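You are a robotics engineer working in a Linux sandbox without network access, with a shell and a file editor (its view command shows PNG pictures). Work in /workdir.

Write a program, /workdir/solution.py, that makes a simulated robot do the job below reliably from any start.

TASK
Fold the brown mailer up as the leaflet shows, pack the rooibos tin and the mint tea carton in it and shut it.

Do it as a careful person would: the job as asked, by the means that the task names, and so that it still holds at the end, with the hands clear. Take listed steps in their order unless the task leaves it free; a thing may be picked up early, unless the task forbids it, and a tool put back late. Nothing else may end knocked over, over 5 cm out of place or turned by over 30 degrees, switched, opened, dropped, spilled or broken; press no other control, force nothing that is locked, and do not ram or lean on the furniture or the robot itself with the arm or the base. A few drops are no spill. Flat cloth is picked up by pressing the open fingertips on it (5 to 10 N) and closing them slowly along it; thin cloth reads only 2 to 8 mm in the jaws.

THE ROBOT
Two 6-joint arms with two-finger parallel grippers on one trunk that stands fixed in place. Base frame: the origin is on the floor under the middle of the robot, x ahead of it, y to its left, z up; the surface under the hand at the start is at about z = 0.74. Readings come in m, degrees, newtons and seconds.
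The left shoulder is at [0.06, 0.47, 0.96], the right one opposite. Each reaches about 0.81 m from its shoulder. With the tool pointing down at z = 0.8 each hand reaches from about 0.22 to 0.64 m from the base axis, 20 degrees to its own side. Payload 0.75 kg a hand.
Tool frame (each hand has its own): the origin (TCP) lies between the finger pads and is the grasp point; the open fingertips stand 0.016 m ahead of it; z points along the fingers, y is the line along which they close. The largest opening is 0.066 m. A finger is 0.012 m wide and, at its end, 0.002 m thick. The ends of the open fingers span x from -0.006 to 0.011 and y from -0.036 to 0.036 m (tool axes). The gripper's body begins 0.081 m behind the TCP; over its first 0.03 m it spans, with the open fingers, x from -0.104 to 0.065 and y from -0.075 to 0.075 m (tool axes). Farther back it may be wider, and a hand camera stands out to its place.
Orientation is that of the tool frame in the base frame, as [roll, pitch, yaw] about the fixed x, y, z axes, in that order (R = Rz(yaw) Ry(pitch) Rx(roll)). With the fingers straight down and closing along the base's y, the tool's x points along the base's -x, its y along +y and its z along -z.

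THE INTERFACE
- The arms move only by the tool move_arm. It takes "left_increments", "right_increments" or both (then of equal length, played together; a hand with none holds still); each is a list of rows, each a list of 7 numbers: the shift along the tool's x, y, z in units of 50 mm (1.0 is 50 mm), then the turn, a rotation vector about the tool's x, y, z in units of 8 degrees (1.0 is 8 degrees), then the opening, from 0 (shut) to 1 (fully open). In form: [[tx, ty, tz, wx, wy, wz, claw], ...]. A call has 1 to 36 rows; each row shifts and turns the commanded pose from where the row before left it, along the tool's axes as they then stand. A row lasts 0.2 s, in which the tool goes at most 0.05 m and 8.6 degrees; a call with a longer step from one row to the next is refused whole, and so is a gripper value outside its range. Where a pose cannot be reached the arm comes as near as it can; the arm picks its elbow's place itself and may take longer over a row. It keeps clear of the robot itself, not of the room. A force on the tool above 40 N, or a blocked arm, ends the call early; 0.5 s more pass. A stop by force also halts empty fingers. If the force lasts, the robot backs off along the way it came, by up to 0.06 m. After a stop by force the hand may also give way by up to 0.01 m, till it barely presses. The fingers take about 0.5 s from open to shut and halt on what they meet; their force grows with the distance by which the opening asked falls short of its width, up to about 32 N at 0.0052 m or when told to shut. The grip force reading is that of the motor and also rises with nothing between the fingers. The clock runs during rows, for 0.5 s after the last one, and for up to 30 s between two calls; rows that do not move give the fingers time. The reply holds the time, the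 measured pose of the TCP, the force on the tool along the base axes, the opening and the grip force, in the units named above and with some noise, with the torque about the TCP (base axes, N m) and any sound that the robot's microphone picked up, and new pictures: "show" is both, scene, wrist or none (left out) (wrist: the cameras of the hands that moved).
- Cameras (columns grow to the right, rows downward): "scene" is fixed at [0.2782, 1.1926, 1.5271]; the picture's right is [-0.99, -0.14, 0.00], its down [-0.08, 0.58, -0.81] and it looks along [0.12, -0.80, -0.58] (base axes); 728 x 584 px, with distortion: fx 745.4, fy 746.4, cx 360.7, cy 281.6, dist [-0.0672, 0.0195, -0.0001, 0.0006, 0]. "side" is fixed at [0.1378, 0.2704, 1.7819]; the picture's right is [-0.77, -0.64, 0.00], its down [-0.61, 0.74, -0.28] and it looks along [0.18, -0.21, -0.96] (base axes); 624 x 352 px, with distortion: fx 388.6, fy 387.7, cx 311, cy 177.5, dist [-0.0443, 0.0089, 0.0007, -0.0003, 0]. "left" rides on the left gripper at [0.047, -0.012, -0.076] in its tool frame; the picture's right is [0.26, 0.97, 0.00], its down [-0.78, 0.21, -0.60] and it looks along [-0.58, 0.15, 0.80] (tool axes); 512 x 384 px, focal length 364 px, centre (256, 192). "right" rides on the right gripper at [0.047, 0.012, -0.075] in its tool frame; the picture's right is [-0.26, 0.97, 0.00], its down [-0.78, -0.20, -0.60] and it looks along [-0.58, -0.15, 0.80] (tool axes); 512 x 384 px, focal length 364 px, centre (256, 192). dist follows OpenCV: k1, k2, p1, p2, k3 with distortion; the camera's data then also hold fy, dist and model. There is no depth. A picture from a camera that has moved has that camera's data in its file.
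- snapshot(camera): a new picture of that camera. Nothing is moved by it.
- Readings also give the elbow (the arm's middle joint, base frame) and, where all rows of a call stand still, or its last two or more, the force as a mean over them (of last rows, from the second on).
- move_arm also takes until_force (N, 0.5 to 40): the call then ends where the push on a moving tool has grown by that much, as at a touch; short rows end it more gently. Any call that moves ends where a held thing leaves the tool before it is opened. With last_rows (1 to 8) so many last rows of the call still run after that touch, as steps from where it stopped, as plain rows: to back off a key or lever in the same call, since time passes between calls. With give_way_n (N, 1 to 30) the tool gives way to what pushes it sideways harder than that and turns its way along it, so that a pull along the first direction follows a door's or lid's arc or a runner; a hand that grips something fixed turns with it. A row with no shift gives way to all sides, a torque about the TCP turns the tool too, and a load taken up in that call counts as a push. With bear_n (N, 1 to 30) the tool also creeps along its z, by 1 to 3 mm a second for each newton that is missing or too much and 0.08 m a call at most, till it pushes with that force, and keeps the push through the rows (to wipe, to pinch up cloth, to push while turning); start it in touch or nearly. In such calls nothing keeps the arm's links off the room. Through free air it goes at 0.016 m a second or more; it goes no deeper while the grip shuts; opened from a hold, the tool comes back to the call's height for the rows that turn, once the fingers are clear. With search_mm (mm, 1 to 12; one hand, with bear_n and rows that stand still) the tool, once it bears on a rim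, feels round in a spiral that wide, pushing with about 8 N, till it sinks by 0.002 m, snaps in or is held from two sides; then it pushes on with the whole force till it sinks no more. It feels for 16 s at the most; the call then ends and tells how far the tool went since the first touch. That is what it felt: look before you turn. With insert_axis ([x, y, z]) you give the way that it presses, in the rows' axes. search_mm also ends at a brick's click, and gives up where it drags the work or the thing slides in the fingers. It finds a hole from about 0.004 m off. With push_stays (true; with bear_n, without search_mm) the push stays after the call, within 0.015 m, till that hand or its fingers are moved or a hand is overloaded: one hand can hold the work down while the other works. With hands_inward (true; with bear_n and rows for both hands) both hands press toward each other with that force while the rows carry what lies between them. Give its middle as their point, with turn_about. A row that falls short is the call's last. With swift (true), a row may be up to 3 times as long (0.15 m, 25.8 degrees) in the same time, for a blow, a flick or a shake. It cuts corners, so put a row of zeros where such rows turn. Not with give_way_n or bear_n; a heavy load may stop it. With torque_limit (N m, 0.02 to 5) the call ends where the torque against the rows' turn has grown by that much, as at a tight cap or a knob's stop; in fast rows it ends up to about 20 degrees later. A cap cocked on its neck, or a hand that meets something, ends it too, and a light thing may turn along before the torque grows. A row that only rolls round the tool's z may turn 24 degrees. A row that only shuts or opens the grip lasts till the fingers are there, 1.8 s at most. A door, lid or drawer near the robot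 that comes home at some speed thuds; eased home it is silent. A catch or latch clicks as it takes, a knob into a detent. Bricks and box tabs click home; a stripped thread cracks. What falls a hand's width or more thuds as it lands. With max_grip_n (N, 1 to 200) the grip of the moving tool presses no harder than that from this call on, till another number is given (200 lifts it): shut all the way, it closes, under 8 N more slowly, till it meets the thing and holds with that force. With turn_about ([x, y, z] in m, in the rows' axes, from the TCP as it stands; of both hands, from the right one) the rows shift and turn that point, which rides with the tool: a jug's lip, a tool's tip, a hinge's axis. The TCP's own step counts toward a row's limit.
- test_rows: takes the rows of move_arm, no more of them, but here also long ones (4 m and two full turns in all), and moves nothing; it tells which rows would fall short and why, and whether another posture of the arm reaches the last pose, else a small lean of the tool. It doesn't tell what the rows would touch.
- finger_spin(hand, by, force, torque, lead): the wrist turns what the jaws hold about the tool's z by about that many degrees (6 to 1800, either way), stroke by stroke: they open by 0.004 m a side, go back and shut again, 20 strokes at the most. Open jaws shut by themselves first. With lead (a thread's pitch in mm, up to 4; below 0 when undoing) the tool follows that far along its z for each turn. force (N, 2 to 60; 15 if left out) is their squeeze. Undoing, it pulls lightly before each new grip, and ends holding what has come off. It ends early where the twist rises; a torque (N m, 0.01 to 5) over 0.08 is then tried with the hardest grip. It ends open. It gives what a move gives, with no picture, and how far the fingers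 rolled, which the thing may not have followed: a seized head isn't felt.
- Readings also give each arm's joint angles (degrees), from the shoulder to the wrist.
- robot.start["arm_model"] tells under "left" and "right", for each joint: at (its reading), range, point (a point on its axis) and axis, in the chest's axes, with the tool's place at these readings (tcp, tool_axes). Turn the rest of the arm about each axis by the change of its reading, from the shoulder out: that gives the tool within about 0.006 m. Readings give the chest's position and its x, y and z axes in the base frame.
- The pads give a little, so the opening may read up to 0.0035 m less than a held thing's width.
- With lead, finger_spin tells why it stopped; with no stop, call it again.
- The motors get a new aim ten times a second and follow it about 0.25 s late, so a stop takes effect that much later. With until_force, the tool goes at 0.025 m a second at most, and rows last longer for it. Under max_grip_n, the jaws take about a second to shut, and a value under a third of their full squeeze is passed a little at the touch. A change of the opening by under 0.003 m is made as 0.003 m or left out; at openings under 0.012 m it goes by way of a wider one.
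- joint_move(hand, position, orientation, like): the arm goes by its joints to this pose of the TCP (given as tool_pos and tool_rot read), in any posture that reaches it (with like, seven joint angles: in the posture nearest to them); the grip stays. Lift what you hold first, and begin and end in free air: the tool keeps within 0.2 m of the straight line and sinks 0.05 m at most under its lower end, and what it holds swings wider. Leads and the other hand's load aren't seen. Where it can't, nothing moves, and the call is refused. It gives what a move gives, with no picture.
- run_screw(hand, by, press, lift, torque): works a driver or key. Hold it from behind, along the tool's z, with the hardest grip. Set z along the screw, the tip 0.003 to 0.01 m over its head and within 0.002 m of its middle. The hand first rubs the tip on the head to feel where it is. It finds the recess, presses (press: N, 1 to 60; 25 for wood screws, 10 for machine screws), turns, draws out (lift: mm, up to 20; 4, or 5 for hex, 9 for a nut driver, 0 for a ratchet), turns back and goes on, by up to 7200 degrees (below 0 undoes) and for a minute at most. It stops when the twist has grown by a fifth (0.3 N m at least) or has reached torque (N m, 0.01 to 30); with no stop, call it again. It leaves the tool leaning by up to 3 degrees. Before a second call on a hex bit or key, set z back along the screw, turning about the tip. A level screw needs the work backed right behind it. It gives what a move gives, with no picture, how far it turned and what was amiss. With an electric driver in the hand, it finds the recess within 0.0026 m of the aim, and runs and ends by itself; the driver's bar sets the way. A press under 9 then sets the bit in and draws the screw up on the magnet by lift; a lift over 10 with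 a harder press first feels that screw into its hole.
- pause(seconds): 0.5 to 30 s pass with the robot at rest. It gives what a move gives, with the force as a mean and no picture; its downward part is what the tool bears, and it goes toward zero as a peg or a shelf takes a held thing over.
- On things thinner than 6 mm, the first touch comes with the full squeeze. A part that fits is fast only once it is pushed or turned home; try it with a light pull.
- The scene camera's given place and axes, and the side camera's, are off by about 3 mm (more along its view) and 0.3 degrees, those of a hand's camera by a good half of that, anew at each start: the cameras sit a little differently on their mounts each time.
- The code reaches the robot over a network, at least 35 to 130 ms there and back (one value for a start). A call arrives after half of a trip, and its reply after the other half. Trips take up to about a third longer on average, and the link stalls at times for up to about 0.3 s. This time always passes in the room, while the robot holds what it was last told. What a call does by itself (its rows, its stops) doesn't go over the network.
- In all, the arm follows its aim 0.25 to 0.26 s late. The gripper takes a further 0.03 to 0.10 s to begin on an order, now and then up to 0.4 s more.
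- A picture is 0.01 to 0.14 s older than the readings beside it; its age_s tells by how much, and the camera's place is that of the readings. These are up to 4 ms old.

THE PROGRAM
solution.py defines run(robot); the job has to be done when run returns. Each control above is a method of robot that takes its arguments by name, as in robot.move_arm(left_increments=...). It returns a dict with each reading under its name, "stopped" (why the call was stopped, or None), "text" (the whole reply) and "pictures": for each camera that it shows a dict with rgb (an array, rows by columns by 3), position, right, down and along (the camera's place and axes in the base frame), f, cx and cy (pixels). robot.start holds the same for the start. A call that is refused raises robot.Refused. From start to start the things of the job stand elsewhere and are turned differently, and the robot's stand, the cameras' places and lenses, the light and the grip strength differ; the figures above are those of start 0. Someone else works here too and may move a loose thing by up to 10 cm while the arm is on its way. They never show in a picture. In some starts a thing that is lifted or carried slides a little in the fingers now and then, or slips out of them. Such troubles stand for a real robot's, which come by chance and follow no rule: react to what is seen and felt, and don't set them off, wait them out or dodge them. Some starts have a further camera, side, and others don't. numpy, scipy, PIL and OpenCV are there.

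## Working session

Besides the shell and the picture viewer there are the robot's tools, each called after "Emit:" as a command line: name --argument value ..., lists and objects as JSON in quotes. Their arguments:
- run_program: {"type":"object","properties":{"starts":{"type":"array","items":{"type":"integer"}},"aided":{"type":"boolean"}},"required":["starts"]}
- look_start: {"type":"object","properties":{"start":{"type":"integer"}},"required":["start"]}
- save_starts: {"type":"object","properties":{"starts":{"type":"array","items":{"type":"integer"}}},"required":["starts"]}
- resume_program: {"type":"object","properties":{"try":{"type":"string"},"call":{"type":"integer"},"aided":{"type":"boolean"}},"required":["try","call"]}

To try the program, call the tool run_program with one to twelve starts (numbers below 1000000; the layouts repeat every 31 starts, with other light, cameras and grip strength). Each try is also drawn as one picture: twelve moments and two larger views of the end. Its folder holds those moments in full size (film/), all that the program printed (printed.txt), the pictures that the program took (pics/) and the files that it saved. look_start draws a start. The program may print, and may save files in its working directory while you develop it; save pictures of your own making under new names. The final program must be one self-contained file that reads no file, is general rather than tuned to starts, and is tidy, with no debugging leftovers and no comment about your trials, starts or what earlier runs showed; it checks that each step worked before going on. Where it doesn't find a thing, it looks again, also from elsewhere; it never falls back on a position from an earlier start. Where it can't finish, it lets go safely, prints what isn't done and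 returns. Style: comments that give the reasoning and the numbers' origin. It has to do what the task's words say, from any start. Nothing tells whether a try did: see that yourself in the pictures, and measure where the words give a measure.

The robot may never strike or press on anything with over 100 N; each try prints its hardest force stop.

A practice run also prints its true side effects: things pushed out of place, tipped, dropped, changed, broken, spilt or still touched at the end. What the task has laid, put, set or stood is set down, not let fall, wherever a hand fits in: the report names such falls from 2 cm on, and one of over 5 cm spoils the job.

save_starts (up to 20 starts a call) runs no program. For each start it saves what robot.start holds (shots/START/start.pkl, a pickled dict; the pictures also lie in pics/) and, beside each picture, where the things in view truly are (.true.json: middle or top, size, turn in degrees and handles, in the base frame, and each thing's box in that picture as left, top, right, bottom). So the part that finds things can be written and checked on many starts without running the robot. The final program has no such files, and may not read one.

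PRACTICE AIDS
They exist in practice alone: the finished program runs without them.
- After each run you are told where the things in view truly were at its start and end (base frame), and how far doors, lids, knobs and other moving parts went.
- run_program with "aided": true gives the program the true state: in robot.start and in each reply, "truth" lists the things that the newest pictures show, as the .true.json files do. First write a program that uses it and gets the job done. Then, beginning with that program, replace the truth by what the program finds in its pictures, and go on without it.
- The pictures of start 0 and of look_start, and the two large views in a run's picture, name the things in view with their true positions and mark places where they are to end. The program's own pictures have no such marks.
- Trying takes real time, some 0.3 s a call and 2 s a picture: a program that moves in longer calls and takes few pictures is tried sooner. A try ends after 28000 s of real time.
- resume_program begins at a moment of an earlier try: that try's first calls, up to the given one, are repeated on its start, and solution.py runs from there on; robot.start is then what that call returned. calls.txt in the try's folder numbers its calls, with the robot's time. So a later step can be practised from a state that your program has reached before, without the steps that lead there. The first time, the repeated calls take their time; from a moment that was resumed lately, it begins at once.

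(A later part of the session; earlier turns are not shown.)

Emit:
run_program --starts '[2,7,30]' --aided true

```text
start 2: the program ran to its end; ended at 4 s after 2 calls; force stops 0; side effects: none; picture: runs/075_start2/film.png
truly, at the start (base frame, m): brown mailer middle [0.322, -0.033, 0.741], turned -61.0 degrees; rooibos tin middle [0.361, 0.34, 0.749], turned 55.0 degrees; brown mailer inside top [0.325, -0.031, 0.743], turned -61.0 degrees; mint tea carton middle [0.502, -0.291, 0.749], turned 86.0 degrees; brown mailer left back ear middle [0.339, 0.114, 0.741], turned to 0.0 degrees (shut 90.0, open 0.0); brown mailer right outer wall middle [0.385, -0.147, 0.741], turned to -0.0 degrees (shut 90.0, open 0.0); brown mailer right front ear middle [0.304, -0.18, 0.741], turned to -0.0 degrees (shut 90.0, open 0.0); brown mailer left wall top middle [0.241, 0.111, 0.741], turned to 0.0 degrees (shut 90.0, open 0.0); brown mailer left lid wing middle [0.421, 0.148, 0.741], turned to 0.0 degrees (shut 90.0, open 0.0); brown mailer left outer wall middle [0.258, 0.08, 0.741], turned to -0.0 degrees (shut 90.0, open 0.0); brown mailer left inner wall middle [0.225, 0.141, 0.741], turned to 0.0 degrees (shut 90.0, open 0.0); brown mailer right wall top middle [0.402, -0.177, 0.741], turned to 0.0 degrees (shut 90.0, open 0.0); brown mailer front wall middle [0.245, -0.076, 0.741], turned to 0.0 degrees (shut 90.0, open 0.0); brown mailer right inner wall middle [0.419, -0.207, 0.741], turned to 0.0 degrees (shut 90.0, open 0.0); brown mailer right back ear middle [0.456, -0.096, 0.741], turned to 0.0 degrees (shut 90.0, open 0.0); brown mailer back wall middle [0.399, 0.01, 0.741], turned to -0.0 degrees (shut 90.0, open 0.0)
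truly, at the end (base frame, m): brown mailer middle [0.322, -0.033, 0.741], turned -61.0 degrees; rooibos tin middle [0.361, 0.34, 0.749], turned 55.0 degrees; brown mailer inside top [0.325, -0.031, 0.743], turned -61.0 degrees; mint tea carton middle [0.502, -0.291, 0.749], turned 86.0 degrees; brown mailer right front ear middle [0.304, -0.18, 0.741], turned to -0.0 degrees (shut 90.0, open 0.0); brown mailer left back ear middle [0.339, 0.114, 0.741], turned to 0.0 degrees (shut 90.0, open 0.0); brown mailer left wall top middle [0.241, 0.111, 0.741], turned to 0.0 degrees (shut 90.0, open 0.0); brown mailer left outer wall middle [0.258, 0.08, 0.741], turned to -0.0 degrees (shut 90.0, open 0.0); brown mailer left inner wall middle [0.225, 0.141, 0.741], turned to 0.0 degrees (shut 90.0, open 0.0); brown mailer right outer wall middle [0.385, -0.147, 0.741], turned to -0.0 degrees (shut 90.0, open 0.0); brown mailer right wall top middle [0.402, -0.177, 0.741], turned to 0.0 degrees (shut 90.0, open 0.0); brown mailer left lid wing middle [0.421, 0.148, 0.741], turned to 0.0 degrees (shut 90.0, open 0.0); brown mailer front wall middle [0.245, -0.076, 0.741], turned to 0.0 degrees (shut 90.0, open 0.0); brown mailer right inner wall middle [0.419, -0.207, 0.741], turned to 0.0 degrees (shut 90.0, open 0.0); brown mailer left front ear middle [0.188, 0.029, 0.741], turned to -0.0 degrees (shut 90.0, open 0.0); brown mailer back wall middle [0.399, 0.01, 0.741], turned to -0.0 degrees (shut 90.0, open 0.0)
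truly, parts that move: brown mailer left back ear turns from 90 (shut) to 0 (open) degrees: 0 at the start, 0 to 0 on the way, 0 at the end; brown mailer right outer wall turns from 90 (shut) to 0 (open) degrees: -0 at the start, -0 to -0 on the way, -0 at the end; brown mailer right front ear turns from 90 (shut) to 0 (open) degrees: -0 at the start, -0 to -0 on the way, -0 at the end; brown mailer left wall top turns from 90 (shut) to 0 (open) degrees: 0 at the start, 0 to 0 on the way, 0 at the end; brown mailer left lid wing turns from 90 (shut) to 0 (open) degrees: 0 at the start, 0 to 0 on the way, 0 at the end; brown mailer left outer wall turns from 90 (shut) to 0 (open) degrees: -0 at the start, -0 to -0 on the way, -0 at the end; brown mailer left inner wall turns from 90 (shut) to 0 (open) degrees: 0 at the start, 0 to 0 on the way, 0 at the end; brown mailer right wall top turns from 90 (shut) to 0 (open) degrees: 0 at the start, 0 to 0 on the way, 0 at the end

start 7: the program ran to its end; ended at 3 s after 2 calls; force stops 0; side effects: none; picture: runs/075_start7/film.png
truly, at the start (base frame, m): brown mailer middle [0.33, 0.035, 0.741], turned -118.0 degrees; rooibos tin middle [0.23, 0.249, 0.749], turned 11.0 degrees; brown mailer inside top [0.333, 0.033, 0.743], turned -118.0 degrees; mint tea carton middle [0.245, -0.286, 0.749], turned 89.0 degrees; brown mailer right back ear middle [0.35, -0.112, 0.741], turned to 0.0 degrees (shut 90.0, open 0.0); brown mailer left wall top middle [0.407, 0.18, 0.741], turned to 0.0 degrees (shut 90.0, open 0.0); brown mailer left inner wall middle [0.423, 0.211, 0.741], turned to 0.0 degrees (shut 90.0, open 0.0); brown mailer left outer wall middle [0.391, 0.15, 0.741], turned to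 -0.0 degrees (shut 90.0, open 0.0); brown mailer right outer wall middle [0.268, -0.08, 0.741], turned to -0.0 degrees (shut 90.0, open 0.0); brown mailer left front ear middle [0.31, 0.182, 0.741], turned to -0.0 degrees (shut 90.0, open 0.0); brown mailer right wall top middle [0.252, -0.11, 0.741], turned to 0.0 degrees (shut 90.0, open 0.0); brown mailer right lid wing middle [0.432, -0.145, 0.741], turned to 0.0 degrees (shut 90.0, open 0.0); brown mailer back wall middle [0.407, -0.007, 0.741], turned to -0.0 degrees (shut 90.0, open 0.0); brown mailer right inner wall middle [0.236, -0.141, 0.741], turned to 0.0 degrees (shut 90.0, open 0.0); brown mailer left back ear middle [0.463, 0.1, 0.741], turned to 0.0 degrees (shut 90.0, open 0.0); brown mailer lid middle [0.484, -0.047, 0.741], turned to -0.0 degrees (shut 90.0, open 0.0)
truly, at the end (base frame, m): brown mailer middle [0.33, 0.035, 0.741], turned -118.0 degrees; rooibos tin middle [0.23, 0.249, 0.749], turned 11.0 degrees; brown mailer inside top [0.333, 0.033, 0.743], turned -118.0 degrees; mint tea carton middle [0.245, -0.286, 0.749], turned 89.0 degrees; brown mailer left front ear middle [0.31, 0.182, 0.741], turned to -0.0 degrees (shut 90.0, open 0.0); brown mailer right wall top middle [0.252, -0.11, 0.741], turned to 0.0 degrees (shut 90.0, open 0.0); brown mailer right outer wall middle [0.268, -0.08, 0.741], turned to -0.0 degrees (shut 90.0, open 0.0); brown mailer right back ear middle [0.35, -0.112, 0.741], turned to 0.0 degrees (shut 90.0, open 0.0); brown mailer right inner wall middle [0.236, -0.141, 0.741], turned to 0.0 degrees (shut 90.0, open 0.0); brown mailer left outer wall middle [0.391, 0.15, 0.741], turned to -0.0 degrees (shut 90.0, open 0.0); brown mailer left wall top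 middle [0.407, 0.18, 0.741], turned to 0.0 degrees (shut 90.0, open 0.0); brown mailer front wall middle [0.252, 0.076, 0.741], turned to 0.0 degrees (shut 90.0, open 0.0); brown mailer left inner wall middle [0.423, 0.211, 0.741], turned to 0.0 degrees (shut 90.0, open 0.0); brown mailer right front ear middle [0.197, -0.03, 0.741], turned to -0.0 degrees (shut 90.0, open 0.0); brown mailer right lid wing middle [0.432, -0.145, 0.741], turned to 0.0 degrees (shut 90.0, open 0.0); brown mailer back wall middle [0.407, -0.007, 0.741], turned to -0.0 degrees (shut 90.0, open 0.0)
truly, parts that move: brown mailer right back ear turns from 90 (shut) to 0 (open) degrees: 0 at the start, 0 to 0 on the way, 0 at the end; brown mailer left wall top turns from 90 (shut) to 0 (open) degrees: 0 at the start, 0 to 0 on the way, 0 at the end; brown mailer left inner wall turns from 90 (shut) to 0 (open) degrees: 0 at the start, 0 to 0 on the way, 0 at the end; brown mailer left outer wall turns from 90 (shut) to 0 (open) degrees: -0 at the start, -0 to -0 on the way, -0 at the end; brown mailer right outer wall turns from 90 (shut) to 0 (open) degrees: -0 at the start, -0 to -0 on the way, -0 at the end; brown mailer left front ear turns from 90 (shut) to 0 (open) degrees: -0 at the start, -0 to -0 on the way, -0 at the end; brown mailer right wall top turns from 90 (shut) to 0 (open) degrees: 0 at the start, 0 to 0 on the way, 0 at the end; brown mailer right lid wing turns from 90 (shut) to 0 (open) degrees: 0 at the start, 0 to 0 on the way, 0 at the end

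start 30: the program ran to its end; ended at 4 s after 2 calls; force stops 0; side effects: none; picture: runs/075_start30/film.png
truly, at the start (base frame, m): brown mailer middle [0.377, -0.146, 0.741], turned -103.0 degrees; rooibos tin middle [0.321, 0.265, 0.749], turned 64.0 degrees; brown mailer inside top [0.381, -0.147, 0.743], turned -103.0 degrees; mint tea carton middle [0.473, -0.399, 0.749], turned -134.0 degrees; brown mailer left front ear middle [0.32, -0.009, 0.741], turned to -0.0 degrees (shut 90.0, open 0.0); brown mailer left wall top middle [0.414, 0.015, 0.741], turned to 0.0 degrees (shut 90.0, open 0.0); brown mailer left outer wall middle [0.406, -0.019, 0.741], turned to -0.0 degrees (shut 90.0, open 0.0); brown mailer left inner wall middle [0.422, 0.048, 0.741], turned to 0.0 degrees (shut 90.0, open 0.0); brown mailer left back ear middle [0.489, -0.048, 0.741], turned to 0.0 degrees (shut 90.0, open 0.0); brown mailer front wall middle [0.292, -0.126, 0.741], turned to 0.0 degrees (shut 90.0, open 0.0); brown mailer back wall middle [0.463, -0.166, 0.741], turned to -0.0 degrees (shut 90.0, open 0.0); brown mailer left lid wing middle [0.572, -0.078, 0.741], turned to 0.0 degrees (shut 90.0, open 0.0); brown mailer right outer wall middle [0.348, -0.272, 0.741], turned to -0.0 degrees (shut 90.0, open 0.0); brown mailer right wall top middle [0.34, -0.306, 0.741], turned to 0.0 degrees (shut 90.0, open 0.0); brown mailer right front ear middle [0.265, -0.243, 0.741], turned to -0.0 degrees (shut 90.0, open 0.0); brown mailer right inner wall middle [0.332, -0.34, 0.741], turned to 0.0 degrees (shut 90.0, open 0.0)
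truly, at the end (base frame, m): brown mailer middle [0.377, -0.146, 0.741], turned -103.0 degrees; rooibos tin middle [0.321, 0.265, 0.749], turned 64.0 degrees; brown mailer inside top [0.381, -0.147, 0.743], turned -103.0 degrees; mint tea carton middle [0.473, -0.399, 0.749], turned -134.0 degrees; brown mailer right front ear middle [0.265, -0.243, 0.741], turned to -0.0 degrees (shut 90.0, open 0.0); brown mailer front wall middle [0.292, -0.126, 0.741], turned to 0.0 degrees (shut 90.0, open 0.0); brown mailer right outer wall middle [0.348, -0.272, 0.741], turned to -0.0 degrees (shut 90.0, open 0.0); brown mailer right wall top middle [0.34, -0.306, 0.741], turned to 0.0 degrees (shut 90.0, open 0.0); brown mailer left front ear middle [0.32, -0.009, 0.741], turned to -0.0 degrees (shut 90.0, open 0.0); brown mailer right inner wall middle [0.332, -0.34, 0.741], turned to 0.0 degrees (shut 90.0, open 0.0); brown mailer left inner wall middle [0.422, 0.048, 0.741], turned to 0.0 degrees (shut 90.0, open 0.0); brown mailer right back ear middle [0.434, -0.282, 0.741], turned to 0.0 degrees (shut 90.0, open 0.0); brown mailer left wall top middle [0.414, 0.015, 0.741], turned to 0.0 degrees (shut 90.0, open 0.0); brown mailer back wall middle [0.463, -0.166, 0.741], turned to -0.0 degrees (shut 90.0, open 0.0); brown mailer left outer wall middle [0.406, -0.019, 0.741], turned to -0.0 degrees (shut 90.0, open 0.0); brown mailer left back ear middle [0.489, -0.048, 0.741], turned to 0.0 degrees (shut 90.0, open 0.0)
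truly, parts that move: brown mailer left front ear turns from 90 (shut) to 0 (open) degrees: -0 at the start, -0 to -0 on the way, -0 at the end; brown mailer left wall top turns from 90 (shut) to 0 (open) degrees: 0 at the start, 0 to 0 on the way, 0 at the end; brown mailer left outer wall turns from 90 (shut) to 0 (open) degrees: -0 at the start, -0 to -0 on the way, -0 at the end; brown mailer left inner wall turns from 90 (shut) to 0 (open) degrees: 0 at the start, 0 to 0 on the way, 0 at the end; brown mailer left back ear turns from 90 (shut) to 0 (open) degrees: 0 at the start, 0 to 0 on the way, 0 at the end; brown mailer front wall turns from 90 (shut) to 0 (open) degrees: 0 at the start, 0 to 0 on the way, 0 at the end; brown mailer back wall turns from 90 (shut) to 0 (open) degrees: -0 at the start, -0 to -0 on the way, -0 at the end; brown mailer left lid wing turns from 90 (shut) to 0 (open) degrees: 0 at the start, 0 to 0 on the way, 0 at the end
```

```bash
cd /workdir; cat runs/075_start2/out.txt | head -50; ls runs/075_start2; wc -l src/*.py dev/hook.py
```

```text
== find the mailer from #0 t=0
  look ok sc+si mis 0.00 1s box(325 -35 29)
#1 survey l 48 157 198 w65.9 r -108 123 200 w65.9 | rooi(361 340 0 55) mint(502 -291 0 86) box(322 -33 29)
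EXC KeyError('left_tool_rot') ['run:1865', 'attempt:1933', 'attempt:1851', '<lambda>:1826', 'survey:1800', 'snap:1027', '_call:1903']
real 06:49:03 4
calls.txt
film
film.png
log.pkl
out.txt
pics
printed.txt
solution.py
  135 src/1_geometry.py
  119 src/2_arm.py
  134 src/3_card.py
  393 src/4_sight.py
  288 src/5_motion.py
  405 src/6_fold.py
  299 src/7_pack.py
   98 src/8_job.py
   84 dev/hook.py
 1955 total
```

```bash
cd /workdir; cat src/1_geometry.py src/2_arm.py src/3_card.py
```

```text
"""Folds a die-cut mailer, packs the rooibos tin and the mint tea carton in it, and shuts it.

The mailer is modelled as rigid panels on hinges. One filter fits its pose and hinge angles, and the
errors of the arms' readings, to the pictures. Every fold is a path given in the mailer's own frame;
it is followed by a look, and is repeated if the look shows that it has not held.

Lengths are in metres and angles in degrees, unless a name or a comment says otherwise.
"""
import re

import cv2
import numpy as np
from scipy.ndimage import map_coordinates
from scipy.optimize import minimize
from scipy.spatial.transform import Rotation

SIDES = ('left', 'right')
X, Y, Z = np.eye(3)
NO_FORCE = np.zeros(3)
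TABLE = 0.74


class Trouble(Exception):
    """A step has gone wrong; it may be tried again."""


class Unfinished(Exception):
    """A step has failed too often."""


# ---------------------------------------------------------------------------------------------------
# Poses (4 x 4 matrices)
# ---------------------------------------------------------------------------------------------------

def pose(p, R=np.eye(3)):
    T = np.eye(4)
    T[:3, :3], T[:3, 3] = R, p
    return T


def inv(T):
    return pose(-T[:3, :3].T @ T[:3, 3], T[:3, :3].T)


def apply(T, points):
    return np.asarray(points, float) @ T[:3, :3].T + T[:3, 3]


def unit(v):
    return np.asarray(v, float) / np.linalg.norm(v)


def cs(angle):
    return np.cos(np.radians(angle)), np.sin(np.radians(angle))


def rodrigues(vector):
    return cv2.Rodrigues(np.asarray(vector, float))[0]


def turn(axis, angle):
    return rodrigues(unit(axis) * np.radians(angle))


def rotvec(R):
    return Rotation.from_matrix(R).as_rotvec()


def frame(z, x=None, y=None):
    """The rotation with this z axis whose x (or y) axis is nearest to the one given."""
    z = unit(z)
    x = unit(np.cross(y, z)) if x is None else unit(x - z * np.dot(x, z))
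    return np.array([x, np.cross(z, x), z]).T


def tilt(azimuth, lean, yaw):
    """A hand with its fingers down, turned by yaw, then leant so that they point toward the azimuth.

    At yaw 0 the jaws close along y and the camera is on the -x side; at yaw 180 it is on the +x side.
    """
    c, s = cs(azimuth)
    return turn([s, -c, 0], lean) @ turn(Z, yaw) @ np.diag([-1.0, 1.0, -1.0])


def at(p, R, tool_point):
    """The tool's pose with the orientation R that puts a point of the tool at p."""
    return pose(np.asarray(p, float) - R @ tool_point, R)


def on_table(x, y, yaw=0.0):
    return pose([x, y, TABLE], turn(Z, yaw))


def shifted(T, x=0.0, y=0.0, z=0.0):
    return pose(T[:3, 3] + [x, y, z], T[:3, :3])


def backed(T, distance):
    """The pose drawn back along the fingers."""
    return T @ pose([0, 0, -distance])


def nudged(T, twist):
    """The pose moved in its own frame by three shifts and a rotation vector."""
    return T @ pose(twist[:3], rodrigues(twist[3:]))


def between(A, B, t):
    return pose(A[:3, 3] * (1 - t) + B[:3, 3] * t, A[:3, :3] @ rodrigues(rotvec(A[:3, :3].T @ B[:3, :3]) * t))


def gap(A, B):
    """Distance and angle between two poses."""
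    return np.linalg.norm(A[:3, 3] - B[:3, 3]), np.degrees(np.linalg.norm(rotvec(A[:3, :3].T @ B[:3, :3])))


def sign(side):
    return 1 if side == 'left' else -1


def sided(side, T):
    """A pose of the left hand, mirrored if it is meant for the right one."""
    M = np.diag([1.0, sign(side), 1.0, 1.0])
    return M @ T @ M


def blend(table, t):
    """Row t of a table, for any t between its first and last row."""
    return [np.interp(t, np.arange(len(table)), column) for column in np.transpose(table)]


def quarters(first, last):
    """Quarter steps through a table, from just after the row first to the row last."""
    return np.arange(first, last, 0.25) + 0.25


# ---------------------------------------------------------------------------------------------------
# The arms and hands
# ---------------------------------------------------------------------------------------------------

OPEN = 0.066
# The fingers' ends are 16.4 mm ahead of the TCP and span x = -1.7 ... 7.8 mm (measured in the hand
# cameras' pictures). TIP is the middle between them.
TIP = np.array([0.003, 0, 0.0164])
TIP_HALF_WIDTH = 0.0048
# Boxes round the left hand's rail, wrist, bracket and camera, and round one shut finger (mm, tool axes).
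BODY_BOXES = np.array([[(-35, -77, -112), (27, 77, -70)], [(-35, -25, -215), (25, 25, -112)],
                       [(-112, -22, -150), (-35, 22, -93)], [(27, -30, -97), (63, 8, -72)]]) / 1e3
FINGER_BOXES = np.array([[(-26, 5, -70), (24, 32, -40)], [(-18, 3, -40), (17, 22, -10)],
                         [(-10, 0, -10), (13, 12, 16)]]) / 1e3
BOX_EDGES = np.array([p for p in np.ndindex(4, 4, 4) if sum(v in (0, 3) for v in p) >= 2]) / 3
BODY_POINTS = len(BODY_BOXES) * len(BOX_EDGES)
# The plate that carries the arms ends at this x, between these heights.
PLATE_X, PLATE_Z = 0.178, (0.783, 0.833)
# Torque that bends each joint by a radian, from the lag of the readings under known pushes.
STIFFNESS = np.degrees([2.8, 4.6, 4.0, 1.4, 0.9, 0.3])


def pad(finger, opening=OPEN):
    """The end of the inner face of the finger on the tool's +y (1) or -y (-1) side."""
    return TIP + finger * opening / 2 * Y


def hand_boxes(side, opening):
    finger = FINGER_BOXES + opening / 2 * Y
    return np.sort(np.concatenate([BODY_BOXES * [1, sign(side), 1], finger, finger * [1, -1, 1]]), 1)


def hand_points(side, opening):
    """Points on the edges of the hand's boxes; the first BODY_POINTS are not on the fingers."""
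    boxes = hand_boxes(side, opening)
    return (boxes[:, None, 0] + BOX_EDGES * (boxes[:, 1] - boxes[:, 0])[:, None]).reshape(-1, 3)


def distance_to_hand(points, side, T, opening):
    p, boxes = apply(inv(T), points)[:, None], hand_boxes(side, opening)
    return np.maximum(boxes[:, 0] - p, p - boxes[:, 1]).max(2).min()


def distance_to_plate(points):
    return np.max([points[:, 0] - PLATE_X, points[:, 2] - PLATE_Z[1], PLATE_Z[0] - points[:, 2]], 0).min()


class Chain:
    """An arm's kinematics. Joint angles are in radians."""
    JOINTS = [0, 1, 3, 4, 5, 6]  # the third of the seven listed joints never turns

    def __init__(self, model, chest):
        pick = lambda key: np.array(model[key], float)[self.JOINTS]
        self.home, self.limits, self.points = np.radians(pick('at')), np.radians(pick('range')), pick('point') + chest
        self.axes = np.array([unit(a) for a in pick('axis')])
        self.cross = np.array([np.cross(np.eye(3), a) for a in self.axes])
        U, _, V = np.linalg.svd(np.transpose(model['tool_axes']))
        self.tool = pose(np.add(model['tcp'], chest), U @ V)

    def place(self, q):
        """The tool's pose, and a point on each joint's axis and that axis."""
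        d = (q - self.home)[:, None, None]
        turns = np.eye(3) + np.sin(d) * self.cross + (1 - np.cos(d)) * (self.cross @ self.cross)
        R, p, points, axes = np.eye(3), np.zeros(3), np.empty((6, 3)), np.empty((6, 3))
        for i in range(6):
            points[i], axes[i] = R @ self.points[i] + p, R @ self.axes[i]
            R = R @ turns[i]
            p = points[i] - R @ self.points[i]
        return pose(p, R) @ self.tool, points, axes

    def fk(self, q):
        return self.place(q)[0]

    def jacobian(self, q):
        T, points, axes = self.place(q)
        return T, np.vstack([np.cross(axes, T[:3, 3] - points).T, axes.T])

    def ik(self, T, q):
        q = np.array(q, float)
        for _ in range(40):
            now, J = self.jacobian(q)
            error = np.r_[T[:3, 3] - now[:3, 3], rotvec(T[:3, :3] @ now[:3, :3].T)]
            if abs(error).max() < 1e-6:
                break
            step = J.T @ np.linalg.solve(J @ J.T + 1e-6 * np.eye(6), error)
            q += step * min(1, 0.4 / abs(step).max())
        return q

    def posture(self, T):
        """Joint angles for a pose, with the elbow up and the wrist bent down."""
        wrist = T[:3, 3] - 0.2 * T[:3, 2] - self.points[0]
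        guesses = [np.array([-np.arctan2(wrist[1], wrist[0]), 0.5, 1.4, 0, 1.2, roll])
                   for roll in np.radians(np.arange(-180, 180, 60))]
        q = self.ik(T, min(guesses, key=lambda g: gap(self.fk(g), T)[1]))
        if q[4] < 0:
            q[3:] = q[3] + np.pi, -q[4], q[5] + np.pi
        return (q + np.pi) % (2 * np.pi) - np.pi

    def room(self, q):
        """Degrees left to the nearest joint limit."""
        return np.degrees(np.minimum(q - self.limits[:, 0], self.limits[:, 1] - q).min())

    def lead(self, q, way):
        """How far each joint's aim must lead it when it turns up (way 1) or down (-1) against its friction.

        The figures are the lags read in slow free moves. The shoulder's grow with its load, which is
        taken as 0.85 kg at the elbow and 1.25 kg at the wrist.
        """
        points = self.place(q)[1]
        load = np.hypot(*(points[[2, 4]] - points[1])[:, :2].T) @ [0.85, 1.25] * 9.81 - 6.9
        up = np.array([0.17, 0.75 - 0.15 * load, 0.45, 0.15, 0.1, 0.15])
        down = np.array([-0.17, -1.58 - 0.25 * load, -0.48, -0.22, -0.38, -0.12])
        return np.radians((up + down) / 2 + way * (up - down) / 2)


def read_pose(reply, side):
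    R = Rotation.from_euler('xyz', reply[side + '_tool_rot'], degrees=True).as_matrix()
    return pose(reply[side + '_tool_pos'], R)

# ---------------------------------------------------------------------------------------------------
# The mailer. Its frame has the origin under the middle of its floor, X toward the lid and Y to the left.
# ---------------------------------------------------------------------------------------------------

THICK = 0.0028
# Distances of the creases and free edges from the origin in the flat blank, measured in pictures of it.
WALL, FRONT_EDGE, LID, TUCK = 0.0565, 0.119, 0.1195, 0.2292       # along X
EAR, WING, WING_EDGE = 0.095, 0.087, 0.1413                       # along Y
OUTER, TOP, INNER, INNER_EDGE = 0.0983, 0.1614, 0.1681, 0.2286    # along Y


def make_panels():
    """For each panel: its parent, a point on its crease, the crease's axis, and its outline (mm)."""
    def arc(x, y, radius, first, last):
        return [(x + radius * c, y + radius * s) for c, s in map(cs, np.linspace(first, last, 5))]

    def whole(half):
        return half + [(x, -y) for x, y in half[::-1]]

    panels = {'base': (None, None, None, whole([(-56.5, 98.3), (56.5, 98.3)])),
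              'front': ('base', -WALL * X, Y, whole(arc(-119, 0, 10, 0, 90) + [(-119, 95), (-56.5, 95)])),
              'back': ('base', WALL * X, -Y, whole([(56.5, 95), (119.5, 95)])),
              'lid': ('back', LID * X, -Y, whole([(119.5, 88), (229.2, 88)])),
              'tuck': ('lid', TUCK * X, -Y, whole([(229.2, 83.3)] + arc(268, 65.3, 18, 90, 0)))}
    ear = [(59, 95), (59, 142.7), (63, 146.6), (101, 146.6), (115.6, 120.5), (117.5, 95)]
    wing = [(121.7, 88), (126, 101), (137.5, 115.7), (152.5, 130), (168.7, 141.3), (204.5, 141.3), (223, 88)]
    inner = [(53.1, 168.1), (51, 228.6), (40, 228.6), (38, 231.6), (21, 231.6), (19, 228.6)]
    for side in SIDES:
        for name, parent, crease, outline in (
                ('front ear', 'front', EAR, [(-x, y) for x, y in ear]),
                ('back ear', 'back', EAR, ear),
                ('wing', 'lid', WING, wing),
                ('outer', 'base', OUTER, [(-57.5, 98.3), (-57.5, 161.4), (57.5, 161.4), (57.5, 98.3)]),
                ('top', side + ' outer', TOP, [(-53.3, 161.4), (-53.1, 168.1), (53.1, 168.1), (53.3, 161.4)]),
                ('inner', side + ' top', INNER, [(-x, y) for x, y in inner] + inner[::-1])):
            k = sign(side)
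            panels[f'{side} {name}'] = (parent, k * crease * Y, k * X, [(x, k * y) for x, y in outline])
    return panels


PANELS = make_panels()
HINGES = list(PANELS)[1:]
OUTLINES = {name: np.c_[np.array(p[3]) / 1e3, np.zeros(len(p[3]))] for name, p in PANELS.items()}
# The four slots in the floor that take the inner walls' tabs (mm).
SLOTS = [[(x * 18, y * 89.5), (x * 41, y * 89.5), (x * 41, y * 93.5), (x * 18, y * 93.5)]
         for x in (1, -1) for y in (1, -1)]


def fold(radians):
    """Each panel's pose: it takes points of the flat blank (z = 0 in mid-card) to the mailer's frame."""
    poses = {'base': pose(THICK / 2 * Z)}
    for name, angle in zip(HINGES, radians):
        parent, point, axis, _ = PANELS[name]
        R = rodrigues(axis * angle)
        poses[name] = poses[parent] @ pose(point - R @ point, R)
    return poses


def panel(name, **angles):
    """The pose of one panel (the left one of a pair) when the named hinges stand at these angles."""
    poses = fold(np.radians([angles.get(hinge.replace('left ', ''), 0) for hinge in HINGES]))
    return poses.get(name, poses.get('left ' + name))


def make_edges():
    """Points 4 mm apart along the cut edges and creases: panel, hinge (-1: none), point, tangent, outward."""
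    rows = []
    for k, (name, (parent, _, _, outline)) in enumerate(PANELS.items()):
        for hole, polygon in [(False, outline)] + [(True, slot) for slot in SLOTS if name == 'base']:
            corners = np.array(polygon, float)
            sense = np.sign(cv2.contourArea(np.float32(corners), True)) * (-1 if hole else 1)
            for a, b in zip(corners, np.roll(corners, -1, 0)):
                length = np.linalg.norm(b - a)
                if length < 3.5:
                    continue
                along, n = (b - a) / length, max(1, int(length / 4))
                out = np.array([along[1], -along[0]]) * sense
                for p in a + (np.arange(n)[:, None] + 0.5) / n * (b - a):
                    beyond = [other for other in PANELS if other != name and cv2.pointPolygonTest(
                        np.float32(PANELS[other][3]), tuple(map(float, p + 0.7 * out)), False) >= 0]
                    if not beyond:
                        hinge = -1
                    elif parent == beyond[0] or PANELS[beyond[0]][0] == name:
                        hinge = HINGES.index(name if parent == beyond[0] else beyond[0])
                    else:
                        continue
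                    rows.append((k, hinge, *p / 1e3, 0, *along, 0, *out, 0))
    return np.array(rows)


def lineage(name):
    return [] if name == 'base' else [name] + lineage(PANELS[name][0])


def half_planes(outline):
    p = cv2.convexHull(np.float32(outline[:, :2]))[:, 0].astype(float)
    along = np.roll(p, -1, 0) - p
    normals = np.c_[along[:, 1], -along[:, 0]] / np.linalg.norm(along, axis=1)[:, None]
    return normals, (normals * p).sum(1)


EDGES = make_edges()
CARRIES = np.array([[hinge in lineage(name) for hinge in HINGES] for name in PANELS])
HALF_PLANES = {name: half_planes(outline) for name, outline in OUTLINES.items()}


def beyond_outline(name, points):
    """How far points in a panel's plane lie outside it (negative: inside)."""
    normals, offsets = HALF_PLANES[name]
    return (points[:, :2] @ normals.T - offsets).max(1)


def spread_over(name):
    """Points 6 mm apart all over a panel."""
    low, high = OUTLINES[name].min(0), OUTLINES[name].max(0)
    grid = np.stack(np.meshgrid(*(np.linspace(a, b, int((b - a) / 0.006) + 1) for a, b in zip(low, high))), -1)
    return grid.reshape(-1, 3)[beyond_outline(name, grid.reshape(-1, 3)) < 1e-4]


CARD_POINTS = {name: spread_over(name) for name in PANELS}


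def first_hit(poses, eye, points, own):
    """How far along the ray from the eye to each point (1: at the point) it first meets another panel."""
    first = np.full(len(points), np.inf)
    for k, (name, T) in enumerate(poses.items()):
        start = apply(inv(T), eye)
        ray = apply(inv(T), points) - start
        t = (np.sign(start[2]) * THICK / 2 - start[2]) / np.where(abs(ray[:, 2]) < 1e-9, 1e-9, ray[:, 2])
        hit = (t > 0) & (t < first) & (own != k) & (beyond_outline(name, start + t[:, None] * ray) < 0.0005)
        first[hit] = t[hit]
    return first
```

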